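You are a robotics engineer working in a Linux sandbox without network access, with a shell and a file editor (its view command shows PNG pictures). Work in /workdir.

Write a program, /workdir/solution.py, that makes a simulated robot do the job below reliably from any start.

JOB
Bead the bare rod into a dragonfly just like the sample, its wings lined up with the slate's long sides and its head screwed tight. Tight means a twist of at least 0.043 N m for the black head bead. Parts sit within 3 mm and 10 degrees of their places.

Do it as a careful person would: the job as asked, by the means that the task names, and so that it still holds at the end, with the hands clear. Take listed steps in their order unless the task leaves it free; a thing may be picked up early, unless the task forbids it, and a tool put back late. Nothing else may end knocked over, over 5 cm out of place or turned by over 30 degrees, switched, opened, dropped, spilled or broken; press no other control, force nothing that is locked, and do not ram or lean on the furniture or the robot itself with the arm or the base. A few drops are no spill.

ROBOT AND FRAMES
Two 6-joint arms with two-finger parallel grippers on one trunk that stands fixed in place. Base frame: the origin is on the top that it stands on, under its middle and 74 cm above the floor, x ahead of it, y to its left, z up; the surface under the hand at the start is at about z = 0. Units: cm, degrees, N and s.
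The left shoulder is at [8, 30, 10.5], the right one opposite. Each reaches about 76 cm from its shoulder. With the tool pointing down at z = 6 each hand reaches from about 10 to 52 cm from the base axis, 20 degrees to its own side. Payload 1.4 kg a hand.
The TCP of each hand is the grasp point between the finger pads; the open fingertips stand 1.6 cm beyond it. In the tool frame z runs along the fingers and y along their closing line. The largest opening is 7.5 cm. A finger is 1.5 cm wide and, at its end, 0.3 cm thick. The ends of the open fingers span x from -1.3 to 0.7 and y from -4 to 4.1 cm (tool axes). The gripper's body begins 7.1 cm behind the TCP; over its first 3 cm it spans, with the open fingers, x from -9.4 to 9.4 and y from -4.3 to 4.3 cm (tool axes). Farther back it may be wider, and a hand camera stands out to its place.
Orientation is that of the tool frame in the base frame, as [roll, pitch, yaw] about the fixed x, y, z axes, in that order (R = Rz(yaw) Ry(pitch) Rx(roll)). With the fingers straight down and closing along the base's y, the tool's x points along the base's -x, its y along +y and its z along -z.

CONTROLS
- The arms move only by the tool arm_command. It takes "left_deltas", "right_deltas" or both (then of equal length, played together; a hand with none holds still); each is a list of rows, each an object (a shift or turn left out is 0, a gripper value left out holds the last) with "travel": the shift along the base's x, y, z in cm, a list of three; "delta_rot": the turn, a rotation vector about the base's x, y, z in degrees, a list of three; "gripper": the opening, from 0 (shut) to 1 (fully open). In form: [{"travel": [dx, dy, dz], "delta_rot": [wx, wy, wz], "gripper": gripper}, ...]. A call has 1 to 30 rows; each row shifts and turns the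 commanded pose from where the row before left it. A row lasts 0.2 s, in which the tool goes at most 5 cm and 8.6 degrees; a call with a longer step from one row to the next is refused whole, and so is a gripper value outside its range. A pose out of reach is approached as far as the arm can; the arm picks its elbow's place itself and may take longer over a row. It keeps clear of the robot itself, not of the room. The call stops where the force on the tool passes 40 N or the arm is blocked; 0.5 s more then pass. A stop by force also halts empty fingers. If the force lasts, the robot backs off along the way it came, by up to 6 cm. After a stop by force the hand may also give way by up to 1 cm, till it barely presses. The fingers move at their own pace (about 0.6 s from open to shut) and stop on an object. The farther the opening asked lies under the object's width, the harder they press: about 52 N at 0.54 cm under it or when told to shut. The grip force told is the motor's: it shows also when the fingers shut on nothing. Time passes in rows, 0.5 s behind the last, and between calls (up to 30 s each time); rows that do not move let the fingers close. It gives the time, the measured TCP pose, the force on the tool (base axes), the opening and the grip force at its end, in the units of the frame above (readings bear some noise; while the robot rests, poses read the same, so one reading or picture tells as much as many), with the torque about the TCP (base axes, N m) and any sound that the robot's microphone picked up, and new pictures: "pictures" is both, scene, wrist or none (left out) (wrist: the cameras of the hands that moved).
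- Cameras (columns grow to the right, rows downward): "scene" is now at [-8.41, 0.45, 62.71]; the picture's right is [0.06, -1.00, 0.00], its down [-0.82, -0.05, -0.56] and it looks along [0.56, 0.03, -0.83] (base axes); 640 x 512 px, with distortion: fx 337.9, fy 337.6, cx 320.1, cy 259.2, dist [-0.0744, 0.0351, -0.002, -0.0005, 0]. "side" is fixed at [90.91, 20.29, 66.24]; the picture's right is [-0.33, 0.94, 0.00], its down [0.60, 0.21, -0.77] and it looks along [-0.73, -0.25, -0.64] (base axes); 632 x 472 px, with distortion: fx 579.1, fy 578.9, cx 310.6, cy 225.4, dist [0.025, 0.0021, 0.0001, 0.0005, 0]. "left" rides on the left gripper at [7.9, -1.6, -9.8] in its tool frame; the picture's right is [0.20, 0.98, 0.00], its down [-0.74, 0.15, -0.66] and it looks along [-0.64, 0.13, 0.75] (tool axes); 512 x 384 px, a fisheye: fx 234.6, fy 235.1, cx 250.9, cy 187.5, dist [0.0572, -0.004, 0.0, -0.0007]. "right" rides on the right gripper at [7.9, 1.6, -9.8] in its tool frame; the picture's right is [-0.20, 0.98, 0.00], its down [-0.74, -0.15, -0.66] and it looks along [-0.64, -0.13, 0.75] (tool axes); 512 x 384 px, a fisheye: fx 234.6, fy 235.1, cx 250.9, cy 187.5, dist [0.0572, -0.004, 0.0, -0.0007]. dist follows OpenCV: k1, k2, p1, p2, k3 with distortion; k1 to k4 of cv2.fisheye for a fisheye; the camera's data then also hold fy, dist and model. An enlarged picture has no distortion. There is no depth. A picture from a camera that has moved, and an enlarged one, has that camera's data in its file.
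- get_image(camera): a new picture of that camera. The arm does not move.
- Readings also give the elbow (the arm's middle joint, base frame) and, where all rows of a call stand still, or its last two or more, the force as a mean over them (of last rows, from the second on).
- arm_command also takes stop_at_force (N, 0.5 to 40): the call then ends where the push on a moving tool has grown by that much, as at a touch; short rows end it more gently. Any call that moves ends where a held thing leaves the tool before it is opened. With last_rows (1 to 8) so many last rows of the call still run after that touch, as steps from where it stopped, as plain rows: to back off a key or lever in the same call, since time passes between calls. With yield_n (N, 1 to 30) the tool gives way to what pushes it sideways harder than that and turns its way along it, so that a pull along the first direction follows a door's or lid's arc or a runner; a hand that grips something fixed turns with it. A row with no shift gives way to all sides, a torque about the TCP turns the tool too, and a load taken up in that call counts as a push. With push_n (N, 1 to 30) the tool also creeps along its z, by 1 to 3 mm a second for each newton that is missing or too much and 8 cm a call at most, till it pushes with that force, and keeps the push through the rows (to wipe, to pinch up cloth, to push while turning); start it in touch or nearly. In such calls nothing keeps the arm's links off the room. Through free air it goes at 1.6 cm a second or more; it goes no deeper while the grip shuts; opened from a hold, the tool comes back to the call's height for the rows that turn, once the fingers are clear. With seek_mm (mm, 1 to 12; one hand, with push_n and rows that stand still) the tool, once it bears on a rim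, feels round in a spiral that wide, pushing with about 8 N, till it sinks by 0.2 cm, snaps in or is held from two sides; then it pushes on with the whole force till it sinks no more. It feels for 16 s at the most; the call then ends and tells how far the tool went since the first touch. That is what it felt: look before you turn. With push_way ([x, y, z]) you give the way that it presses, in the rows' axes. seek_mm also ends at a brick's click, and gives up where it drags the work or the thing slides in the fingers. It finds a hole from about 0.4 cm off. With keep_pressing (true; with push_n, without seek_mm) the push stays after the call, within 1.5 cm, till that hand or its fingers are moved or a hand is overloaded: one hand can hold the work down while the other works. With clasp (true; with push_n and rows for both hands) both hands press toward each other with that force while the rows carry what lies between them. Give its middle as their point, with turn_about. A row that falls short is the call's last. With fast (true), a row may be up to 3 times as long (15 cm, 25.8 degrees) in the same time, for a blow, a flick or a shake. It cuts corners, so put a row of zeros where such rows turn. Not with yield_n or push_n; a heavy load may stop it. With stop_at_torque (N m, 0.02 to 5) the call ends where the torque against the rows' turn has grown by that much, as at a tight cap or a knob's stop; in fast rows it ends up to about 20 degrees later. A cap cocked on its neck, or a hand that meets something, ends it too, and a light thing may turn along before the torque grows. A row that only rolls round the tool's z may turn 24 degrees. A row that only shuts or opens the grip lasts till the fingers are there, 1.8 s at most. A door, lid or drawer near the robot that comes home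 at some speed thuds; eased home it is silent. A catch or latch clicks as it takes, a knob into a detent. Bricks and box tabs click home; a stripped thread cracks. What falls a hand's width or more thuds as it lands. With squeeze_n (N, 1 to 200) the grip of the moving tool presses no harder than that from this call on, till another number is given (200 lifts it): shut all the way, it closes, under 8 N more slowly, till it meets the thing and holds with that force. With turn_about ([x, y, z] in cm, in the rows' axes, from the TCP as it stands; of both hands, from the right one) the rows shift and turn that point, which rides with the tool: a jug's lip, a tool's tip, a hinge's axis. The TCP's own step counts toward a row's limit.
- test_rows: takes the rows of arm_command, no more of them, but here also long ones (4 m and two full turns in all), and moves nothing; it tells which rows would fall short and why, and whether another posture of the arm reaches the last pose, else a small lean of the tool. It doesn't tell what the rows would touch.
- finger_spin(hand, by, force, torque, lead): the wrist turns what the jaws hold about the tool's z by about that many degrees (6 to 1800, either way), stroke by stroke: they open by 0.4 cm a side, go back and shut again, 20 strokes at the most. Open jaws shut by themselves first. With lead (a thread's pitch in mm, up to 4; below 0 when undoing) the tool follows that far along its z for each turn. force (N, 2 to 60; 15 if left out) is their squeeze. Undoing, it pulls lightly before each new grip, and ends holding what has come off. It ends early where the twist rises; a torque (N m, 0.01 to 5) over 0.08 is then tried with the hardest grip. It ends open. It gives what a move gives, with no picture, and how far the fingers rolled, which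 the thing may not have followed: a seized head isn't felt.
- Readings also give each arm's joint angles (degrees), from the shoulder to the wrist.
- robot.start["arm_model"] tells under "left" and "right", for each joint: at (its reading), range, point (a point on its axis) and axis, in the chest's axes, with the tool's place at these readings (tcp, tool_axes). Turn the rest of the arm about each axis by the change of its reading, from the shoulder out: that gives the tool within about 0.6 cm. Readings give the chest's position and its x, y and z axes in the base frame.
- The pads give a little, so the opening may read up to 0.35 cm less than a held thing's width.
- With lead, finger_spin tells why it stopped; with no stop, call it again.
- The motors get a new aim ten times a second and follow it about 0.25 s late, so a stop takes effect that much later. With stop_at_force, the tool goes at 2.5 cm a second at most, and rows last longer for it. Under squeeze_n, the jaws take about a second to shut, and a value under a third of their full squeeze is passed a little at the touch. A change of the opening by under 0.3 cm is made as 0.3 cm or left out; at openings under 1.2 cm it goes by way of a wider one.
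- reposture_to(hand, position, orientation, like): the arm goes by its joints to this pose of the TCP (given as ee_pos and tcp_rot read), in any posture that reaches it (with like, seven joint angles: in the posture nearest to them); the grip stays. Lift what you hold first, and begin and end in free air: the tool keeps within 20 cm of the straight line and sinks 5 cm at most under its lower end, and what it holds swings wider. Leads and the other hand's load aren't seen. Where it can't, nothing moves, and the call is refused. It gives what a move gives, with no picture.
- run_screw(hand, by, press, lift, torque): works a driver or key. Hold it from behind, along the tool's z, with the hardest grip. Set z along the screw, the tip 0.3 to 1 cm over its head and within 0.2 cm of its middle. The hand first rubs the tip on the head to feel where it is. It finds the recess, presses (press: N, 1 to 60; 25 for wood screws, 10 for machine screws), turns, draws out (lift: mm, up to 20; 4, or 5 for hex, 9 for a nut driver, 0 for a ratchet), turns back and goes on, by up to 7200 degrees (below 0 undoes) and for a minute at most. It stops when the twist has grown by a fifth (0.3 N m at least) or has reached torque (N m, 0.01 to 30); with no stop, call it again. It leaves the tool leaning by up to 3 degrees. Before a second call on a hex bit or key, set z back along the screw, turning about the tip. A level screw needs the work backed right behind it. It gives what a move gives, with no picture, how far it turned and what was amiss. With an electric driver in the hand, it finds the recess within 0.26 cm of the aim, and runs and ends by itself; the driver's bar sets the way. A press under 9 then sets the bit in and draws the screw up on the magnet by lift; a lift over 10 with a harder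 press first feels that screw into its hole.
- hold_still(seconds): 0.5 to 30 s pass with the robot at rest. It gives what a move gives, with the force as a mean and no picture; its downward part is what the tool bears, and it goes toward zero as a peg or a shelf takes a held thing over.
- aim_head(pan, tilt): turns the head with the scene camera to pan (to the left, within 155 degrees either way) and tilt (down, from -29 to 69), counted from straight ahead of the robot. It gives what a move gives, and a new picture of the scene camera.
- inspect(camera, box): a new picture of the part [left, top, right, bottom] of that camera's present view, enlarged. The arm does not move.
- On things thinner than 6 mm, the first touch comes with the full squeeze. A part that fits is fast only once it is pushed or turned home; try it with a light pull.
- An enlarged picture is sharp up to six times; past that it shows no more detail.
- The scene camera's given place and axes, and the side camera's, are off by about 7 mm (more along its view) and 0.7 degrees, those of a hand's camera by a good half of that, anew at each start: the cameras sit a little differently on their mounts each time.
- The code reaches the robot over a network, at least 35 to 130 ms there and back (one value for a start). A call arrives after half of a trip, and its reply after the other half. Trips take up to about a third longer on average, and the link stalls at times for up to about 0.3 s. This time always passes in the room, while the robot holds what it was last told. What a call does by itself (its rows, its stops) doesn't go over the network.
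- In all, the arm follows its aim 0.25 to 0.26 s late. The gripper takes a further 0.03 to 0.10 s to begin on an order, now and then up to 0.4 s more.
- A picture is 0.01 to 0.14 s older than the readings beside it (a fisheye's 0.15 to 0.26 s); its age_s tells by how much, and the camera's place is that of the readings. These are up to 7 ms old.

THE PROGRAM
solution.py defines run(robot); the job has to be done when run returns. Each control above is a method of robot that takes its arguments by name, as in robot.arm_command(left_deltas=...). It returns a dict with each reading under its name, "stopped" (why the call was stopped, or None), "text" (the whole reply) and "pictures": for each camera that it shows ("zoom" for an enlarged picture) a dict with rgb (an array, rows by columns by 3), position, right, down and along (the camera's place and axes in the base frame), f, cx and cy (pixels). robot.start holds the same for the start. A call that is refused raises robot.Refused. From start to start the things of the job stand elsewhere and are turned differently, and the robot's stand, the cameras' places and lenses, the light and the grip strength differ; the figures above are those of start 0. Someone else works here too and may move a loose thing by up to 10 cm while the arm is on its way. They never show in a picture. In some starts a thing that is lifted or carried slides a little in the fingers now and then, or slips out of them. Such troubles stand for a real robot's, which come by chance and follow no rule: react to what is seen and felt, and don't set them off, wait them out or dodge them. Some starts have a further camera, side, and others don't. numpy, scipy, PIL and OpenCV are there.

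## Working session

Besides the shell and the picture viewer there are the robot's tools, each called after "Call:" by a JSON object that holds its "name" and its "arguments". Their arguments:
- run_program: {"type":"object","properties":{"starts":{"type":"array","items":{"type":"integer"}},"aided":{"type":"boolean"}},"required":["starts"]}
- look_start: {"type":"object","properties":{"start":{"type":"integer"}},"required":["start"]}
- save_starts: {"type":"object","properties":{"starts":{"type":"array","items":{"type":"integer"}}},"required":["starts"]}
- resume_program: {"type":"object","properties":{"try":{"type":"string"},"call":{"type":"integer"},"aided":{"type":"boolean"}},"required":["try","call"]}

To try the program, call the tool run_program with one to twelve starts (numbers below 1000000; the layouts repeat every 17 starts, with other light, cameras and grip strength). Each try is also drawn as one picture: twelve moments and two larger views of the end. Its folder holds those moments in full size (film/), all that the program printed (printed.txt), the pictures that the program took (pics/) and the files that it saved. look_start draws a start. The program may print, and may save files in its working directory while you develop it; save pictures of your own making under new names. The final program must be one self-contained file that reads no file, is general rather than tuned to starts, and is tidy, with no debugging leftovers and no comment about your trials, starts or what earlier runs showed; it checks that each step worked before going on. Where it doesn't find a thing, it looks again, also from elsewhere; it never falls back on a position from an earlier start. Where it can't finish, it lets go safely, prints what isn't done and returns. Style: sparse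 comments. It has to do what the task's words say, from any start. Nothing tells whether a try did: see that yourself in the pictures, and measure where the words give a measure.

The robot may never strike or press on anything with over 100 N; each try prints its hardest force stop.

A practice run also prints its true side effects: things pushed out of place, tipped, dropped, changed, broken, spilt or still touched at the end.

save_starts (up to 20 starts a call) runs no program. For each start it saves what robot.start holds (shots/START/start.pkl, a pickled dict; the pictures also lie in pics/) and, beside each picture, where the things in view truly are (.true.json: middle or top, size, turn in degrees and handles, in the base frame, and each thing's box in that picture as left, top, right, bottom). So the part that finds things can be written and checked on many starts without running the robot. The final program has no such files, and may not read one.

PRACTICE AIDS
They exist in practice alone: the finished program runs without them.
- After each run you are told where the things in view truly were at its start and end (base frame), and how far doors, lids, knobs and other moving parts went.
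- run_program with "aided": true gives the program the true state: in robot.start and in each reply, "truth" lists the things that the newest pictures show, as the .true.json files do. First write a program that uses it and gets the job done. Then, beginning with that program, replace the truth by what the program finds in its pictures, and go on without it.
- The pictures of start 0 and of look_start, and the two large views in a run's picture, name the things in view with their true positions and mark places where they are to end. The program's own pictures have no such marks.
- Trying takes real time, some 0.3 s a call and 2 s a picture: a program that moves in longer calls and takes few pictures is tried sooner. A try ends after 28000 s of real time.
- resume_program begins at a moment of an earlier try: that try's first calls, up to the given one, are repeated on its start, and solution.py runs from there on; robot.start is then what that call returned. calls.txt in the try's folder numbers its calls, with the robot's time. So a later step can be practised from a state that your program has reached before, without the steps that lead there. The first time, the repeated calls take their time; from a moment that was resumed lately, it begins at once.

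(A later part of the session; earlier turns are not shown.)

```bash
cd /workdir && wc -l src/*.py && cat src/i_finish.py src/j_run.py
```

```text
   144 src/a_geom.py
   425 src/b_vision.py
   260 src/c_arm.py
   207 src/d_survey.py
   108 src/e_room.py
   136 src/f_bench.py
   266 src/g_grasp.py
    95 src/g_slide.py
   192 src/h_thread.py
   200 src/i_finish.py
   121 src/j_run.py
  2154 total
# ---------------------------------------------------------------- lining the wings up

COMB_RADIUS = 3.3


def wing_errors(bench):
    """For each pair of wings on the rod, its angle to the slate's long sides."""
    view, errors = bench.look_at_stand(), {}
    for part in bench.stack()[:bench.done]:
        if part.shape.blades:
            pose, fit = wing_direction(view, part.shape, part.pose, np.arange(-90, 90.))
            if fit < 0.2:
                raise Setback(f'the {full_name(part.shape)} are not to be seen on the rod')
            errors[part.shape] = wrap(bearing(bench.stand.R.T @ pose.R[:, 0]), 180)
    return errors


def astride(hub, azimuth, tilt, back=0):
    """The tool's pose with its fingers on both sides of the near blade."""
    height = hub.shape.blades[0].points[:, 2].mean() - 0.2 + 0.3 * back
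    return aimed(hub.pose.p - (COMB_RADIUS + back) * heading(azimuth) + Z * height, azimuth, tilt, CORNER)


def comb(bench, shape, error, bias):
    """Leads the near blade round between the open fingers, and closes them until it has no play."""
    hub, plans = next(part for part in bench.stack() if part.shape is shape), []
    things = [part for part in bench.things() if norm((part.pose.p - hub.pose.p)[:2]) > 1]
    for arm in bench.arms:
        for line in bearing(hub.pose.R[:, 0]) + bias + np.array([0, 180]):
            for tilt in (55, 62, 48):
                azimuths = line + np.linspace(error - np.clip(error, -15, 15), 0, 8)
                q, ok = arm.solve([astride(hub, azimuths[0], tilt, 4.5), *(astride(hub, a, tilt) for a in azimuths)])
                room = min(3, clearance(arm, q, FULL_OPENING, things).min()) if ok.all() else -9
                plans.append((room + min(arm.slack(q).min(), 40) / 100 - 0.6 * (tilt < 50), arm, tilt, azimuths, q[0]))
    room, arm, tilt, azimuths, posture = max(plans, key=lambda plan: plan[0])
    if room < 1:
        raise Setback(f'the {full_name(shape)} are out of reach')
    bench.travel(arm, posture, FULL_OPENING)
    for back in (4.5, 0):
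        if not find_tip(bench, arm):
            raise Setback('the rod is not where it was')
        if back:
            arm.follow(arm.solve([astride(hub, a, tilt).shifted(arm.rod_offset) for a in azimuths], arm.q)[0], 1)
    arm.settle(astride(hub, azimuths[-1], tilt).shifted(arm.rod_offset), 0.08, 0.3, 3)
    for opening in (3, 1.5, 0.45, 3):
        arm.grip(opening, 4)
    arm.glide(astride(hub, azimuths[-1], tilt, 6).shifted(arm.rod_offset), 1)


def line_up_wings(bench):
    biases = {}
    for attempt in range(8):
        errors = wing_errors(bench)
        astray = [shape for shape in errors if abs(errors[shape]) > 4.5 + 0.4 * attempt]
        if not astray:
            return
        shape = astray[0]
        biases[shape] = np.clip(biases[shape] - 0.6 * errors[shape], -8, 8) if shape in biases else 0
        comb(bench, shape, errors[shape], biases[shape])
    raise Setback('the wings could not be lined up')


# ---------------------------------------------------------------- screwing the head on

THREAD_TURNS = 6
RUNNING_SQUEEZE, TIGHTENING_SQUEEZE = 3, 12  # the pads slip on the head at about 0.0085 N m for each newton


def widest_stroke(bench, arm, other_posture):
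    """The tilt and the falling azimuths of the longest clockwise stroke that the hand has room for."""
    middle, other = bench.stack()[-1].pose.p + Z * THREAD_LENGTH, (bench.other(arm), other_posture)
    azimuths, strokes = arm.bearing_of(middle) + np.arange(50, -51, -5), []
    things = [part for part in bench.things() if norm((part.pose.p - middle)[:2]) > 1]
    for tilt in (35, 40, 45, 50):
        q, ok = arm.solve([aimed(middle, azimuth, tilt) for azimuth in azimuths])
        ok &= (arm.slack(q) > 2) & (clearance(arm, q, 4, things, None, other) > 2)
        stretches = np.split(np.arange(len(ok)), np.flatnonzero(np.diff(ok)) + 1)
        strokes += [(tilt, azimuths[stretch]) for stretch in stretches if ok[stretch[0]]]
    return max(strokes, key=lambda stroke: len(stroke[1]) - stroke[0] / 4, default=(0, []))


class Screwing:
    """One hand that turns the head stroke by stroke, by circling it."""

    def __init__(self, bench, arm):
        self.bench, self.arm = bench, arm
        self.tilt, self.azimuths = widest_stroke(bench, arm, bench.other(arm).q)
        if len(self.azimuths) < 5:
            raise Setback(f'the {arm.name} hand has no room to turn the head')
        self.marks, self.middles = np.linspace(self.azimuths[-1], self.azimuths[0], 4), []
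        middle = bench.stack(arm)[-1].pose.p + Z * THREAD_LENGTH / 2
        bench.travel(arm, arm.nearest(aimed(middle + 2.5 * Z - heading(self.marks[0]), self.marks[0], self.tilt)), 4)
        middle = self.find_head(middle, 2.5).p
        for mark in self.marks:
            arm.glide(aimed(middle + 0.2 * Z, mark, self.tilt))
            head = self.find_head(middle, 1)
            middle = head.p
            self.middles.append(middle)
        self.phase, self.lead = bearing(head.R[:, 0]), np.zeros(3)
        self.middles = np.array(self.middles)  # the readings put the head at another place for each azimuth

    def find_head(self, middle, reach):
        view = self.arm.look(middle, 3 if reach > 1 else 6)
        hidden = self.arm.cover(self.arm.tool.into(middle), view.pose.p)
        seen, score = locate(view, HEAD, Pose(middle, np.eye(3)), reach, 0.5 * reach, 3, None if reach > 1 else hidden)
        if score < 0.35:
            raise Setback('the head is not on the rod')
        return seen

    def circle(self, azimuths, point, lead=0):
        middles = np.stack([np.interp(azimuths, self.marks, column) for column in self.middles.T], 1)
        points = np.linspace(point, point + lead, len(azimuths))
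        path, _ = self.arm.solve([aimed(m, a, self.tilt, p) for m, a, p in zip(middles, azimuths, points)], self.arm.q)
        self.arm.follow(path)

    def stroke(self, squeeze, span):
        """Turns the fingers by up to span, and brings them back open. Tells whether the head's dots have moved."""
        arm = self.arm
        miss = arm.tool.into(self.middles[-1]) - GRIP_POINT
        self.lead = np.clip(self.lead - 0.6 * miss, -0.5, 0.5)
        if np.any(np.abs(miss) > [0.25, 0.15, 0.25]):
            arm.settle(aimed(self.middles[-1], self.azimuths[0], self.tilt), 0.17, 0.2, 2, GRIP_POINT)
        point, start = arm.tool.into(self.middles[-1]) * [1, 0, 1], bearing(arm.tool.R[:, 2])
        arm.grip(0, squeeze)
        if arm.width < 1.5:
            raise Setback('the fingers missed the head')
        self.circle(self.azimuths[1:span // 5 + 1], point)
        turned = wrap(start - bearing(arm.tool.R[:, 2]))
        self.bench.turned += turned
        arm.grip(3.6, SQUEEZE)
        self.circle(np.linspace(self.azimuths[0] - turned, self.azimuths[0], 12)[1:], GRIP_POINT, self.lead)
        head, phase = self.find_head(self.middles[-1], 1), self.phase
        self.middles += head.p - self.middles[-1]
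        self.phase = bearing(head.R[:, 0])
        return abs(wrap(self.phase - phase, 360 / BELT_DOTS)) > 1.8


def start_thread(bench, arm):
    """Gives the head its first turn before the fingers let go of it."""
    middle = arm.tool.out(arm.load.pose.p)
    path, ok = arm.solve([arm.tool.turned(turn(-Z * a), middle) for a in range(5, 41, 5)], arm.q)
    other = bench.other(arm)
    ok &= clearance(arm, path, 4, stacked(bench.sample, bench.order) + FIXTURES, None, (other, other.q)) > 1.5
    if ok[0]:
        arm.follow(path[np.logical_and.accumulate(ok)])


def plan_hold(bench, arm):
    """The pose in which the shut fingers press on the slate, with the most room left for the other hand."""
    way = arm.bearing_of(bench.stand.p)
    pivot = bench.stand.p - 2 * heading(way)  # the wrist gives under the push, and the fingertips slide outward
    spots = [bench.stand.out([x, y, 0]) for x in (-3.8, -2.6, -1.3, 0, 1.3, 2.6) for y in (-2.6, 0, 2.6)]
    turns = [attitude(way + swing, tilt, roll)
             for swing in range(-45, 46, 15) for tilt in (40, 48, 56) for roll in (0, 45, 90, -45, -90)]
    poses = [Pose(spot - R @ CORNER, R) for spot in spots for R in turns
             if min(norm(spot - bench.stand.p), norm(spot - pivot)) > 2.5]
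    q, ok = arm.solve(poses)
    middles, radii = body(arm, q, 0)
    lever = norm(middles[0] - poses[0].out(CORNER), axis=1)
    around = bench.floors() + [part for part in bench.things() if part.pose is not bench.stand]
    room = np.where(ok, ((distance_to(around, middles) - radii) / np.interp(lever, [1, 20], [0.7, 1.3])).min(1), -9)
    chosen = [k for k in np.argsort(-room)[:80] if room[k] > 1]
    spans = [len(widest_stroke(bench, bench.other(arm), q[k])[1]) for k in chosen]
    merits = [min(span, 12) / 4 + min(room[k], 2.5) - norm(poses[k].out(CORNER) - pivot) / 3
              for k, span in zip(chosen, spans)]
    return (max(merits), poses[chosen[np.argmax(merits)]]) if chosen else (0, None)


def hold_slate(bench, arm, pose):
    back = 3.5 * Z - 2 * pose.R[:, 2] * [1, 1, 0]
    bench.travel(arm, arm.nearest(pose.shifted(back)), 4)
    foot = bench.stack()[0]
    seen, score = locate(arm.look(foot.pose.p, 3), foot.shape, foot.pose, 2.5, 1.2, 4)
    if score < 0.3:
        raise Setback('the stand is not where it was')
    arm.grip(0)
    arm.glide(pose.shifted(seen.p - foot.pose.p + 1.5 * Z))
    arm.glide(pose.shifted(seen.p - foot.pose.p + 0.2 * Z), 0.7)
    arm.press_down(8)


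def screw_tight(bench):
    """Runs the head down lightly. It is tight once the pads slip on it under twice the twist that is asked for."""
    bench.look_at_stand()
    (_, pose), holder = max(((plan_hold(bench, arm), arm) for arm in bench.arms),
                            key=lambda plan: plan[0][0] + plan[1].distance_of(bench.stand.p) / 20)
    if pose is None:
        raise Setback('no hand has room to hold the slate')
    hold_slate(bench, holder, pose)
    screwing, still = Screwing(bench, bench.other(holder)), 0
    limit = max(bench.turned + 360 * 3, 360 * 2 * THREAD_TURNS)
    while not bench.tight:
        if bench.turned > limit:
            raise Setback('the head does not come tight')
        if still < (2 if bench.turned > 360 * (THREAD_TURNS - 1) else 4):
            still = 0 if screwing.stroke(RUNNING_SQUEEZE, 90) else still + 1
        else:
            bench.tight, still = not any(screwing.stroke(TIGHTENING_SQUEEZE, span) for span in (20, 15)), still - 1
    for arm in (screwing.arm, holder):
        arm.glide(hover_over(arm, arm.tool))
# ---------------------------------------------------------------- the job


def get_acquainted(bench):
    """Each hand learns its errors from the bare stand, and has its say on what the sample is made of."""
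    for arm in bench.arms:
        watch(bench, arm)
        slate, score = locate(arm.look(bench.stand.p, 2.5), SLATE, bench.stand, 4, 2, 5)
        if score > 0.2:
            arm.learn(slate, bench.stand, (4 * X, 4 * Y, -4 * X, -4 * Y), 0.5)
        if not find_tip(bench, arm):
            raise Setback('the rod is not where it was')
        view = arm.look(bench.sample.p + Z * ROD_LENGTH / 2, 2)
        bench.readings.append(read_stack(view, Pose(locate(view, SLATE, bench.sample, 2, 1, 3)[0].p, bench.sample.R)))
    votes = [(sum(fit for other, fit in bench.readings if other == order), order) for order, _ in bench.readings]
    vote, order = max(votes, key=lambda vote: vote[0])
    if vote < 0.3:
        raise Setback('the sample could not be read')
    bench.order = order


def fetch(bench, shape):
    """Picks such a part up, and gives the arm that holds it."""
    if not any(part.shape is shape for part in bench.parts):
        bench.search_by_hand(shape)
    for _ in range(4):
        parts = sorted((part for part in bench.parts if part.shape is shape), key=lambda part: -part.score)
        grasps = [choose_grasp(bench, part) for part in parts[:bench.order[bench.done:].count(shape)]]
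        if not any(grasps):
            raise Setback(f'no hand can reach the {full_name(shape)}')
        grasp = max(filter(None, grasps), key=lambda g: g.cost)
        if pick(bench, grasp):
            return grasp.arm
    raise Setback(f'the lie of the {full_name(shape)} is not clear')


def add_part(bench):
    shape = bench.order[bench.done]
    for _ in range(5):
        arm = next((arm for arm in bench.arms if arm.load), None) or fetch(bench, shape)
        choice = handling_cost(arm, shape, arm.load.pose.R, bench.stand, 5) < 7 and choose_yaw(bench, arm)
        if choice:
            break
        set_down(bench, arm)
    else:
        raise Setback(f'the {full_name(shape)} could not be stood up')
    bench.tried = bench.done
    thread(bench, arm, *choice)
    if shape is HEAD:
        start_thread(bench, arm)
    let_go(arm)
    if not is_threaded(bench, bench.other(arm)):
        raise Setback(f'the {full_name(shape)} did not go on the rod')
    bench.done += 1


def free_hands(bench, keep_wings=False):
    """Takes the hands off the work and has them put down what they hold. Wings topple easily, so they may be kept."""
    for arm in bench.arms if bench.stand else ():
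        if arm.width < 0.6:
            arm.load = None
        if clearance(arm, arm.q, arm.width, bench.floors() + bench.stands(), arm.load)[0] < 1.5:
            arm.back_off()
    for arm in bench.arms:
        if arm.load:
            look_at_load(arm)
            bench.tried = None
            if not (keep_wings and arm.load.shape.blades):
                set_down(bench, arm)


def work(bench):
    free_hands(bench, keep_wings=bench.whim < 1.2)
    bench.survey()
    if not bench.order:
        get_acquainted(bench)
    elif bench.tried == bench.done and is_threaded(bench, bench.arms[0]):
        bench.done += 1
    if not any(arm.load for arm in bench.arms):
        gather(bench)
    while bench.done < len(bench.order):
        if bench.done and bench.order[bench.done - 1].blades and not any(arm.load for arm in bench.arms):
            line_up_wings(bench)
        add_part(bench)
        bench.whim = 0
    if not bench.tight:
        screw_tight(bench)
    line_up_wings(bench)


def left_undone(bench):
    if not bench.order:
        return 'nothing is threaded'
    if bench.done < len(bench.order):
        return 'the rod lacks the ' + ', '.join(map(full_name, bench.order[bench.done:]))
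    return 'the wings are not lined up' if bench.tight else 'the head is not screwed tight'


def succeeds(bench, step):
    try:
        step(bench)
    except Exception as trouble:  # a refused call or a fit that goes astray calls for a fresh look as well
        print(f'Setback: {trouble}.')
        return False
    return True


def run(robot):
    bench, failures = Bench(robot), []
    for arm in bench.arms:
        arm.calibrate()
    while len(failures) < 16 and failures.count(bench.done) < 5:
        bench.whim = 0.5 * failures.count(bench.done)
        if succeeds(bench, work):
            print('The dragonfly is finished.')
            return
        failures.append(bench.done)
    for _ in range(3):
        if succeeds(bench, free_hands) and succeeds(bench, Bench.park_both):
            break
    print(f'Not done: {left_undone(bench)}.')
```

```bash
cd /workdir && grep -n "def plan_hold" -A48 runs/033_start51/solution.py; cat src/c_arm.py
```

```text
1960:def plan_hold(bench, arm):
1961-    """The pose in which the shut fingers press on the slate, with the most room left for the other hand."""
1962-    spots = [bench.stand.out([x, y, 0]) for x in (-3.3, -1.7, 0, 1.7, 3.3) for y in (-2.5, 0, 2.5) if np.hypot(x, y) > 2.4]
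1963-    turns = [attitude(arm.bearing_of(bench.stand.p) + swing, tilt, roll)
1964-             for swing in range(-45, 46, 15) for tilt in (40, 48, 56) for roll in (0, 45, 90, -45, -90)]
1965-    poses = [Pose(spot - R @ CORNER, R) for spot in spots for R in turns]
1966-    q, ok = arm.solve(poses)
1967-    middles, radii = body(arm, q, 0)
1968-    lever = norm(middles[0] - poses[0].out(CORNER), axis=1)
1969-    around = bench.floors() + [part for part in bench.things() if part.pose is not bench.stand]
1970-    room = np.where(ok, ((distance_to(around, middles) - radii) / np.interp(lever, [1, 20], [0.7, 1.3])).min(1), -9)
1971-    chosen = [k for k in np.argsort(-room)[:60] if room[k] > 1]
1972-    spans = [len(widest_stroke(bench, bench.other(arm), q[k])[1]) for k in chosen]
1973-    merits = [min(span, 12) / 4 + min(room[k], 2.5) - norm(poses[k].out(CORNER) - bench.stand.p) / 3 for k, span in zip(chosen, spans)]
1974-    return (max(merits), poses[chosen[np.argmax(merits)]]) if chosen else (0, None)
1975-
1976-
1977-def hold_slate(bench, arm, pose):
1978-    back = 3.5 * Z - 2 * pose.R[:, 2] * [1, 1, 0]
1979-    bench.travel(arm, arm.nearest(pose.shifted(back)), 4)
1980-    foot = bench.stack()[0]
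1981-    seen, score = locate(arm.look(foot.pose.p, 3), foot.shape, foot.pose, 2.5, 1.2, 4)
1982-    if score < 0.3:
1983-        raise Setback('the stand is not where it was')
1984-    arm.grip(0)
1985-    arm.glide(pose.shifted(seen.p - foot.pose.p + 1.5 * Z))
1986-    arm.glide(pose.shifted(seen.p - foot.pose.p + 0.2 * Z), 0.7)
1987-    arm.press_down(8)
1988-
1989-
1990-def screw_tight(bench):
1991-    """Runs the head down lightly. It is tight once the pads slip on it under twice the twist that is asked for."""
1992-    bench.look_at_stand()
1993-    (merit, pose), holder = max(((plan_hold(bench, arm), arm) for arm in bench.arms),
1994-                                key=lambda plan: plan[0][0] + plan[1].distance_of(bench.stand.p) / 20)
1995-    if pose is None:
1996-        raise Setback('no hand has room to hold the slate')
1997-    hold_slate(bench, holder, pose)
1998-    screwing, still = Screwing(bench, bench.other(holder)), 0
1999-    limit = max(bench.turned + 360 * 3, 360 * 2 * THREAD_TURNS)
2000-    while not bench.tight:
2001-        if bench.turned > limit:
2002-            raise Setback('the head does not come tight')
2003-        if still < (2 if bench.turned > 360 * (THREAD_TURNS - 1) else 4):
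2004-            still = 0 if screwing.stroke(RUNNING_SQUEEZE, 90) else still + 1
2005-        else:
2006-            bench.tight, still = not any(screwing.stroke(TIGHTENING_SQUEEZE, span) for span in (40, 25)), still - 1
2007-    for arm in (screwing.arm, holder):
2008-        arm.glide(hover_over(arm, arm.tool))
# ---------------------------------------------------------------- one arm

FULL_OPENING = 7.5
CORNER = np.array([0.7, 0, 1.6])  # the fingertips' lowest edge when the tool leans forward
FINGER_OUTLINE = np.array([[-0.7, 0, 0], [0, 0, 0], [0, 0.11, 0], [0, 0.16, 0.06], [0, 0.24, 0.07], [0, 0.31, 0.02],
                           [0, 0.36, -0.12]])
STICTION = np.array([0.42, 1.3, 0.72, 0.9, 0.72, 0.7])  # how far a joint's command has to lead it
ROCKING = np.outer(np.repeat(np.linspace(1.4, 0.8, 9) * (-1) ** np.arange(9), 2), STICTION * [1, -1, 1, 1, 1, 1])
STRETCHED_ELBOW = 50  # under this angle the elbow strays from its aim, and would creep on if the aim followed it
ERROR_SPREADS = np.array([1, 1, 1.2, 2, 2, 2, 1.2, 0.9, 0.5])


class Setback(Exception):
    """A step didn't work; it takes a fresh look before going on."""


class Arm:
    def __init__(self, robot, name):
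        self.robot, self.name, self.side = robot, name, 1 if name == 'left' else -1
        start = robot.start
        chest = Pose(np.array(start['chest position']), np.array(start['chest axes']).T)
        self.chain = self.nominal = Chain(start['arm_model'][name], chest)
        self.sightings, self.errors = [], np.zeros(9)
        self.read(start)
        self.aim, self.aim_doubt = self.q.copy(), np.full(6, 0.3)  # where the last command would rest, friction apart
        self.lens = View(start['pictures'][name])
        self.mount = self.told.inverse() @ self.lens.pose
        self.load = None  # the part in the jaws, posed in the tool's frame
        self.rod_offset = np.zeros(3)  # from where the head camera saw the rod to where this hand sees it
        self.watching = False

    def read(self, reply):
        def value(key):
            return np.array(reply[f'{self.name}_{key}'])

        self.told = Pose(value('ee_pos'), Rotation.from_euler('xyz', value('tcp_rot'), degrees=True).as_matrix())
        self.q = value('joint angles')[Chain.USED]
        self.width = float(value('width'))

    @property
    def tool(self):
        return self.chain.pose(self.q) @ self.nominal.pose(self.q).inverse() @ self.told

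    def solve(self, poses, seed=None):
        return self.chain.solve(poses, seed)

    def nearest(self, goal, point=CORNER, seed=None):
        """The posture for the goal; at a joint's end, the point gets there with the tool turned a little."""
        for _ in range(4):
            (seed,), (ok,) = self.solve([goal], seed)
            if ok:
                break
            R = self.chain.pose(seed).R
            goal = Pose(goal.out(point) - R @ point, R)
        return seed

    def slack(self, q):
        return np.minimum(q - self.chain.low, self.chain.high - q).min(-1)

    def bearing_of(self, point):
        return bearing(point - self.chain.base)

    def distance_of(self, point):
        return norm((point - self.chain.base)[..., :2], axis=-1)

    def learn(self, seen, known, spots=(5 * Z, -5 * Z), depth_weight=1.0):
        """Fits the arm's errors to all that its camera has seen of things whose poses are known."""
        self.sightings += [(self.q, self.tool.into(seen.out(spot)), known.out(spot), [depth_weight]) for spot in spots]
        q, local, places, weights = map(np.array, zip(*self.sightings))
        sights = unit(local - self.mount.p)

        def misfit(errors):
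            p, R, _, _ = self.nominal.adjusted(errors).forward(q)
            misses = np.einsum('nij,ni->nj', R, places - p) - local
            misses -= sights * np.sum(misses * sights, 1, keepdims=True) * (1 - weights)
            return np.r_[misses.ravel() / 0.25, errors / ERROR_SPREADS]

        self.errors = least_squares(misfit, self.errors, loss='soft_l1', f_scale=1.5).x
        self.chain = self.nominal.adjusted(self.errors)

    def play(self, postures, opening=None, **options):
        """Commands the postures, one to a row."""
        postures = np.array(postures)
        for first in range(0, len(postures), 30):
            part = postures[first:first + 30]
            p, R, _, _ = self.nominal.forward(np.vstack([self.aim, part]))
            turns = turn_of(R[1:] @ R[:-1].transpose(0, 2, 1))
            rows = [{'travel': a.tolist(), 'delta_rot': b.tolist()} for a, b in zip(np.diff(p, axis=0), turns)]
            if opening is not None:
                rows[0]['gripper'] = float(np.clip(opening / FULL_OPENING, 0, 1))
            reply = self.robot.arm_command(**{f'{self.name}_deltas': rows}, **options)
            self.read(reply)
            stopped = reply['stopped'] or 'out of reach' * ('out of reach' in reply['text'])
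            self.aim_doubt += 1 if stopped else 0.005 + (0.01 * norm(part[-1] - self.aim)) ** 2
            self.aim = self.q.copy() if stopped else part[-1]
            if stopped:
                raise Setback(f'the {self.name} arm was held up: {stopped}')

    def follow(self, path, speed=3.5, opening=None):
        """Goes through the postures at speed (cm a row), leading each joint by its friction."""
        path = np.vstack([self.q, path])
        fine = np.vstack([np.linspace(a, b, 12, endpoint=False) for a, b in zip(path, path[1:])] + [path[-1:]])
        p, R, _, _ = self.chain.forward(fine)
        turns = norm(turn_of(R[1:] @ R[:-1].transpose(0, 2, 1)), axis=1)
        clock = np.r_[0, np.cumsum(np.maximum(norm(np.diff(p, axis=0), axis=1) / speed, turns / 5) + 1e-6)]
        count = int(np.ceil(clock[-1])) + 2
        pace = np.minimum(1, np.minimum(np.arange(count) + 1, count - np.arange(count)) / 3)
        ticks = np.cumsum(pace) / pace.sum() * clock[-1]
        rows = np.stack([np.interp(ticks, clock, column) for column in fine.T], 1)
        way = np.clip(np.diff(np.vstack([self.q, rows]), axis=0) / pace[:, None] * pace.sum() / 0.4, -1, 1)
        led = rows + way * STICTION
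        self.play(self.short_steps([*led, led[-1], led[-1], rows[-1]]), opening)
        self.correct_aim(0.5, np.abs(way[-1]) == 1)

    def correct_aim(self, scatter, moved=True):
        """Commands are relative, so where the joints come to rest shows how the true aim differs."""
        gain = moved * self.aim_doubt / (self.aim_doubt + scatter ** 2)
        self.aim = self.aim + gain * np.clip(self.q - self.aim, -3, 3)
        self.aim_doubt *= 1 - gain

    def short_steps(self, postures):
        p, R, _, _ = self.nominal.forward(np.vstack([self.aim, postures]))
        sizes = np.maximum(norm(np.diff(p, axis=0), axis=1) / 4.7,
                           norm(turn_of(R[1:] @ R[:-1].transpose(0, 2, 1)), axis=1) / 8.2)
        return np.vstack([np.linspace(a, b, int(size) + 2)[1:]
                          for a, b, size in zip([self.aim, *postures], postures, sizes)])

    def glide(self, goal, speed=1.5):
        """Goes in a straight line, as far as the arm reaches."""
        start = self.tool
        twist = turn_of(goal.R @ start.R.T)
        shares = np.linspace(0, 1, int(norm(goal.p - start.p) / 2 + norm(twist) / 8) + 2)[1:]
        poses = [Pose(start.p + s * (goal.p - start.p), turn(s * twist) @ start.R) for s in shares]
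        self.follow(self.solve(poses, self.q)[0], speed)

    def settle(self, goal, across, height, tries, point=CORNER):
        """Rocks the joints about their goal, less and less, so that friction can't hold them off it."""
        q = self.nearest(goal, point, self.q)
        for _ in range(tries):
            miss = goal.out(point) - self.tool.out(point)
            if norm(miss[:2]) < across and abs(miss[2]) < height and np.abs(q - self.q).max() < 2:
                break
            lag = np.outer(np.clip(0.85 - np.arange(len(ROCKING)) / 7, 0, 1), self.q - q)
            self.play(self.short_steps([*(q + lag + ROCKING), q]))
            self.correct_aim(0.2)

    def shoulder_sweep(self, point):
        """How a point of the tool shifts for one degree of the shoulder."""
        _, _, joints, axes = self.chain.forward(self.q)
        return np.radians(np.cross(axes[0, 1], self.tool.out(point) - joints[0, 1]))

    def rise(self, point=CORNER):
        """How a point of the tool shifts while the shoulder lifts it by 1 cm."""
        sweep = self.shoulder_sweep(point)
        return sweep / sweep[2]

    def raised(self, pose, height, point=CORNER):
        """The pose from which the shoulder alone lowers the point by that height into the given one."""
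        _, _, joints, axes = self.chain.forward(self.q)
        return pose.turned(turn(axes[0, 1] * height / self.shoulder_sweep(point)[2]), joints[0, 1])

    def sink(self, depth, boost=0):
        """Lowers the hand by the shoulder alone, which keeps it from straying sideways."""
        change = np.eye(6)[1] * -depth / self.shoulder_sweep(CORNER)[2]
        goal = self.q + change
        if self.q[2] < STRETCHED_ELBOW:
            goal[2:4] = self.aim[2:4]
        led = goal + np.sign(change) * STICTION * (1 + boost)
        self.play(self.short_steps([led, led, led, goal]))

    def sink_to(self, height):
        """Brings the fingertips to that height without rocking them."""
        boost = -0.15
        for attempt in range(6):
            depth = self.tool.out(CORNER)[2] - height
            if abs(depth) < 0.12 + 0.02 * attempt or boost > 0.4:
                break
            self.sink(depth, boost)
            boost += 0.15 * np.sign((self.tool.out(CORNER)[2] - height) * depth)

    def press_down(self, force):
        self.play([self.aim] * 12, push_n=force, push_way=[0, 0, -1], keep_pressing=True)
        self.aim_doubt += 4

    def grip(self, opening, squeeze=200):
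        self.play([self.aim] * 2, opening, squeeze_n=squeeze)

    def back_off(self):
        """Takes a load straight up, and empty fingers back off what they were at."""
        if not self.load and 0.6 < self.width < 3:
            self.grip(self.width + 1.6)
        self.glide(self.tool.shifted(3 * Z if self.load else 1.5 * Z - 3 * self.tool.R[:, 2]))

    def look(self, point, zoom=6):
        self.lens.pose = self.tool @ self.mount
        return enlarge(self.robot, self.name, self.lens, point, np.array([512, 512]) / zoom)

    def cover(self, middle, camera):
        """Tells which points, given from the middle of a thing in the jaws, the fingers hide from the camera."""
        tool, half = self.tool, self.width / 2
        eye = tool.into(camera)

        def hidden(offsets):
            points = middle + offsets @ tool.R
            # between closed fingers the top is in deep shade
            covered = (offsets[:, 2] > 0.3) & (norm(offsets, axis=1) < 1.4) & (half < 1.25)
            for y in (-half - 0.4, -half, half, half + 0.4):
                share = (y - points[:, 1]) / (eye[1] - points[:, 1] + 1e-9)
                x, _, z = (points + share[:, None] * (eye - points) - CORNER).T
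                covered |= (share > 0) & (x < 0.1) & (z < 0.1) & (x > 1.1 * z - 1.3)
            return covered

        return hidden

    def calibrate(self):
        """Finds the camera's place on the hand from the two fingertips."""
        tips, found = [CORNER + side * self.width / 2 * Y for side in (-1, 1)], []
        for tip in tips:
            view = self.look(self.tool.out(tip))
            view.pose = self.mount
            found.append((view, find_fingertip(view, tip)))
        if any(pixel is None for _, pixel in found):
            return False

        def moved(x):
            return Pose(self.mount.p + x[:3], turn(x[3:]) @ self.mount.R)

        def misfit(x):
            for view, _ in found:
                view.pose = moved(x)
            return np.concatenate([view.pixels(tip) - pixel for tip, (view, pixel) in zip(tips, found)] + [x / 0.4])

        x = least_squares(misfit, np.zeros(6)).x
        if norm(x[:3]) > 2.3 or norm(x[3:]) > 2.5:
            return False
        self.mount = moved(x)
        return True


def enlarge(robot, camera, lens, point, size):
    size = np.minimum(size, lens.size)
    middle = np.clip(lens.pixels(point), size / 2, lens.size - size / 2)
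    box = np.r_[middle - size / 2, middle + size / 2].round().astype(int).tolist()
    return View(robot.inspect(camera=camera, box=box)['pictures']['zoom'], lens.pose)


def find_fingertip(view, tip):
    """The pixel where the pad's edge meets the end of the dark finger."""
    side = np.sign(tip[1])
    corners = view.pixels(tip + FINGER_OUTLINE * [1, side, 1])
    value, origin = view.hsv[..., 2] * 70, view.pixels(tip)
    gx, gy = cv2.Sobel(value, -1, 1, 0) / 8, cv2.Sobel(value, -1, 0, 1) / 8
    grid = np.dstack(np.meshgrid(*[np.arange(-180, 181)] * 2))
    votes = []
    for a, b in zip(corners, corners[1:]):
        normal = side * unit(b - a)[::-1] * [1, -1]
        rise = strength(np.maximum(gx * normal[0] + gy * normal[1], 0)).astype(np.float32)
        votes += [sample(rise, grid + pixel) for pixel in np.linspace(a, b, int(norm(b - a) ** 0.6) + 2)[1:-1]]
    votes = np.mean(votes, 0)
    return origin + grid.reshape(-1, 2)[votes.argmax()] if votes.max() > 0.3 else None
```

```bash
cd /workdir && cat src/f_bench.py src/e_room.py
```

```text
# ---------------------------------------------------------------- both arms at the table


def full_name(shape):
    return 'black head bead' if shape is HEAD else f'{shape.name} {"wings" if shape.blades else "bead"}'


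class Bench:
    """Knows where things are, and moves the arms among them."""

    def __init__(self, robot):
        self.robot, self.rng = robot, np.random.default_rng(0)
        self.arms = [Arm(robot, 'left'), Arm(robot, 'right')]
        self.lens = self.board = self.stand = self.sample = None
        self.order, self.done, self.parts, self.pegs = [], 0, [], []
        self.readings = []  # of the sample
        self.tried = None  # the place in the order of the last part that was brought to the rod
        self.turned, self.tight = 0, False  # of the head
        self.whim = 0  # how much chance goes into choices, so that what failed is tried in another way

    def other(self, arm):
        return self.arms[arm is self.arms[0]]

    def tip(self, arm):
        return self.stand.p + Z * ROD_LENGTH + arm.rod_offset

    def stack(self, arm=None):
        """All the parts in their places on the rod, as that hand or the head camera sees it."""
        return stacked(self.stand.shifted(arm.rod_offset if arm else 0), self.order)

    def floors(self):
        return [TABLE, Part(BOARD, self.board)]

    def stands(self):
        """Both slates with their rods, and what is on them."""
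        things = stacked(self.sample, self.order or self.readings[0][0])
        things += self.stack()[:self.done]
        for slate in (self.stand, self.sample):
            things += [Part(SLATE, slate), Part(rod_shape(ROD_LENGTH), slate.shifted(Z * ROD_LENGTH))]
        return things

    def things(self, but=None):
        return FIXTURES + self.stands() + self.pegs + [part for part in self.parts if part is not but]

    def travel(self, arm, goal, opening=None, make_way=True):
        other, things = self.other(arm), self.floors() + self.things()

        def room_at(q):
            return clearance(arm, q, max(arm.width, opening or 0), things, arm.load, (other, other.q))

        blocked = make_way and clearance(arm, goal, arm.width, [], arm.load, (other, other.q))[0] < 2.5
        for margin in () if blocked else (3, 2) if make_way else (3, 2, 1):
            path = find_path(arm, goal, room_at, margin, self.rng)
            if path is not None:
                arm.watching, arm.rod_offset = False, np.zeros(3)
                arm.follow(path, 2.5 if arm.load else 3.5, opening=opening)
                return
        if not make_way:
            raise Setback(f'the {arm.name} arm has no free way')
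        self.park(other)
        self.travel(arm, goal, opening, make_way=False)

    def park(self, arm):
        goal = arm.chain.solve([Pose(arm.chain.base + [16, 3 * arm.side, 18], attitude(10 * arm.side, 50))])[0][0]
        if self.stand is None:
            arm.follow([goal])
        elif np.abs(goal - arm.q).max() > 4:
            self.travel(arm, goal, make_way=False)

    def park_both(self):
        for arm in sorted(self.arms, key=lambda a: -a.tool.p[2]):
            self.park(arm)

    def survey(self):
        """Finds everything anew with the head camera."""
        self.park_both()
        for pan, tilt in ((0, 56), (14, 52), (-14, 60)):
            lens = View(self.robot.aim_head(pan=pan, tilt=tilt)['pictures']['scene'])
            view = mosaic(self.robot, lens, 31)
            board = find_board(view)
            slates = find_slates(view, board) if board else []
            if len(slates) == 2:
                break
        else:
            raise Setback('the board with its two slates was not found')
        lens.pose = view.pose
        self.lens, self.board, (self.stand, self.sample) = lens, board, slates
        if not self.order:
            self.readings.append(read_stack(view, self.sample))
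        loose = [shape for shape in SHAPES.values() if not (shape.blades and shape in self.order[:self.done])]
        self.parts = find_parts(view, board, self.stands(), loose)
        self.pegs = find_pegs(view, board, self.parts)

    def look_at_stand(self):
        """An enlarged picture of the stand, whose pose is found anew in it."""
        self.park_both()
        middle = self.stand.p + Z * ROD_LENGTH / 2
        view = enlarge(self.robot, 'scene', self.lens, middle, np.array([25, 21]) * self.lens.scale_at(middle))
        pose, score = fit_slate(view, search(view, SLATE, self.stand, 2, count=1)[0])
        if score < 0.25:
            raise Setback('the stand is not where it was')
        self.stand = pose
        return view

    def move_to_see(self, point, skip=0):
        """Brings a hand's camera to a free place that faces the point, and gives that arm."""
        options = []
        for arm in self.arms:
            ways = [(arm.bearing_of(point) + swing, tilt, distance)
                    for swing in (0, -25, 25) for tilt in (15, 25, 5) for distance in (22, 28)]
            poses = [Pose(point, attitude(way, tilt)) @ Pose(distance * unit([0.2, 0, -1]), np.eye(3))
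                     for way, tilt, distance in ways]
            q, ok = arm.solve([pose.shifted(-pose.R @ arm.mount.p) for pose in poses])
            ok &= clearance(arm, q, FULL_OPENING, self.floors() + self.things()) > 2.5
            options += [(k + abs(arm.distance_of(point) - 45), arm, q[k]) for k in np.flatnonzero(ok)]
        if len(options) <= skip:
            return None
        _, arm, goal = sorted(options, key=lambda option: option[0])[skip]
        self.travel(arm, goal, FULL_OPENING)
        return arm

    def search_by_hand(self, shape):
        """Looks where the head camera doesn't see: behind the stands first, then all over the table."""
        spots = [slate.p * [1, 1, 0] + k * unit((slate.p - self.lens.pose.p) * [1, 1, 0])
                 for k in (13, 7) for slate in (self.sample, self.stand)]
        spots += [np.array([x, y, 0.]) for x in (30, 48, 66, 14) for y in (-36, -18, 0, 18, 36)]
        for spot in spots:
            arm = self.move_to_see(spot)
            if arm:
                found = find_parts(arm.look(spot, 2), self.board, self.stands(), rivals(shape))
                found = [part for part in found if part.shape is shape and part.score > 0.55
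                         and distance_to(self.things(), part.pose.p) > 0.3]
                if found:
                    self.parts.append(Part(shape, found[0].pose, surveyed=False))
                    return
        raise Setback(f'no {full_name(shape)} was found')
# ---------------------------------------------------------------- keeping clear of things

FINGER_BALLS = np.array([(x, 0, z, r)
                         for z, r in ((1.45, 0.16), (0.95, 0.24), (0.3, 0.35), (-0.7, 0.52), (-2.1, 0.78), (-4, 1.1))
                         for x in np.linspace(0.7 - r, 1.18 * z - 2.4 + 1.5 * r, 3)])
HAND_BALLS = np.array([(x, y, -7.5, 2.2) for x in (-1.3, -4.4, -7.5) for y in (-2.2, 0, 2.2)]
                      + [(-4.4, 0, z, 3.2) for z in (-11.5, -14.5, -17.5, -20.5)]
                      + [(-8, 0, -16.6, 2.6), (1, 0, -12.5, 1), (3.5, 0, -12, 1), (6, 0, -11.5, 1)])
LINK_RADIUS, SHOULDER_RADIUS = 3.8, 4.5
ARM_GAP = 1.8  # the room that the robot itself wants between its arms
TABLE = Part(Shape('table', block([300, 300, 20]), None), Pose(-10 * Z, np.eye(3)))
FIXTURES = [*(Part(Shape('trunk', lathe([(r, 0), (r, top)]), None), Pose(0 * Z, np.eye(3)))
              for r, top in ((5.5, 9), (3.6, 75))),
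            *(Part(Shape('wall', block([20, 300, 200]), None), Pose((room + 10) * heading(way), turn(Z * way)))
              for way, room in ((90, 45.3), (-90, 45.3), (180, 25)))]


def finger_balls(opening):
    aside = np.outer(opening / 2 + FINGER_BALLS[:, 3], [0, 1, 0, 0])
    return np.vstack([FINGER_BALLS + aside, FINGER_BALLS - aside])


def body(arm, q, opening, load=None):
    """Middles and radii of balls that cover the arm in each posture; those of the fingers come first."""
    balls = [finger_balls(opening), HAND_BALLS, [(8.9, -1.8 * arm.side, -11, 1.7)]]
    if load:
        spots = [0 * Z] + [blade.points.mean(0) * k for blade in load.shape.blades for k in (0.5, 1, 1.55)]
        balls.append(np.c_[load.pose.out(spots), np.full(len(spots), 1.1)])
    balls = np.vstack(balls)
    p, R, joints, axes = arm.chain.forward(q)
    shoulder, elbow, wrist = joints.transpose(1, 0, 2)[1:4]
    crook = elbow + 0.15 * (wrist - elbow) + 0.2 * np.cross(wrist - elbow, axes[:, 2])
    links = np.concatenate([np.linspace(shoulder, elbow, 7, axis=1)[:, 1:-1], np.linspace(crook, wrist, 6, axis=1),
                            np.linspace(elbow - 5.2 * axes[:, 2], elbow + 5.2 * axes[:, 2], 3, axis=1)], 1)
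    middles = np.concatenate([p[:, None] + balls[:, :3] @ R.transpose(0, 2, 1), links], 1)
    return middles, np.r_[balls[:, 3], np.full(links.shape[1], LINK_RADIUS)]


def distance_to(parts, points, cap=9.0):
    """From each point to the nearest of the parts."""
    flat = np.reshape(points, (-1, 3))
    nearest = np.full(len(flat), cap)
    for part in parts:
        for solid in (part.shape, *part.shape.blades):
            low, high = solid.points.min(0), solid.points.max(0)
            rounding = solid.radius if solid is part.shape and len(solid.points) > 8 else 0
            corners = part.pose.out(block(high - low) + (high + low) / 2)
            near = np.flatnonzero(flat[:, 2] < corners[:, 2].max() + cap)
            near = near[np.abs(flat[near, 1] - corners[:, 1].mean()) < np.ptp(corners[:, 1]) / 2 + cap]
            x, y, z = (np.abs(part.pose.into(flat[near]) - (high + low) / 2) - (high - low) / 2).T
            aside = outside(x + rounding, y + rounding) - rounding
            nearest[near] = np.minimum(nearest[near], outside(aside, z))
    return nearest.reshape(np.shape(points)[:-1])


def outside(a, b):
    return np.hypot(np.maximum(a, 0), np.maximum(b, 0)) + np.minimum(np.maximum(a, b), 0)


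def off_edge(board, points):
    return np.abs(outside(*past_edges(board, points).T))


def clearance(arm, q, opening, parts, load=None, other=None):
    """The room around the arm in each posture; other is a second arm with its posture."""
    middles, radii = body(arm, q, opening, load)
    to_shoulder = norm(middles - arm.chain.forward(q)[2][:, 1:2], axis=2) - SHOULDER_RADIUS
    room = (np.minimum(distance_to(parts, middles), np.where(radii < LINK_RADIUS, to_shoulder, 99)) - radii).min(1)
    if other:
        theirs, their_radii = body(*other, other[0].width)
        gaps = cdist(middles.reshape(-1, 3), theirs[0]) - their_radii - ARM_GAP
        room = np.minimum(room, (gaps.min(1).reshape(len(room), -1) - radii).min(1))
    return room


def find_path(arm, goal, room_at, margin, rng):
    """Postures that lead to the goal with the margin kept, except close to both ends."""
    ends = np.array([arm.q, goal])
    end_room, vias = np.minimum(room_at(ends), margin) - 0.15, []
    for q in ends:
        pose = arm.chain.pose(q)
        back = unit((arm.chain.base - pose.p) * [1, 1, 0])
        vias += [pose.shifted(Z * up + back * out) for up in (0.5, 5, 10, 16, 23) for out in (0, 5, 12)]
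    ways = [arm.bearing_of(arm.chain.pose(q).p) for q in ends]
    for way, reach, z, tilt in rng.uniform([min(ways) - 20, 22, 10, 30], [max(ways) + 20, 58, 34, 70], (60, 4)):
        vias.append(Pose(arm.chain.base * [1, 1, 0] + reach * heading(way) + Z * z, attitude(way, tilt)))
    vias = arm.chain.solve(vias)[0]
    nodes = np.vstack([ends, vias[room_at(vias) > min(margin, end_room.min() + 0.5)]])
    places = arm.chain.forward(nodes)[0]
    lengths = cdist(places, places) + 0.2 * cdist(nodes, nodes) + 3
    checked = set()
    for _ in range(250):
        _, came_from = dijkstra(lengths, indices=1, return_predecessors=True)
        if came_from[0] < 0:
            break
        path = [0]
        while path[-1] != 1:
            path.append(came_from[path[-1]])
        for a, b in sorted(set(zip(path, path[1:])) - checked):
            q = np.linspace(nodes[a], nodes[b], int(lengths[a, b] / 1.5))
            needed = np.minimum(margin, (end_room + 0.12 * cdist(arm.chain.forward(q)[0], places[:2])).min(1))
            if np.any(room_at(q) < needed):
                lengths[a, b] = lengths[b, a] = 0
                break
            checked.add((a, b))
        else:
            return nodes[path[1:]]
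    return None
```

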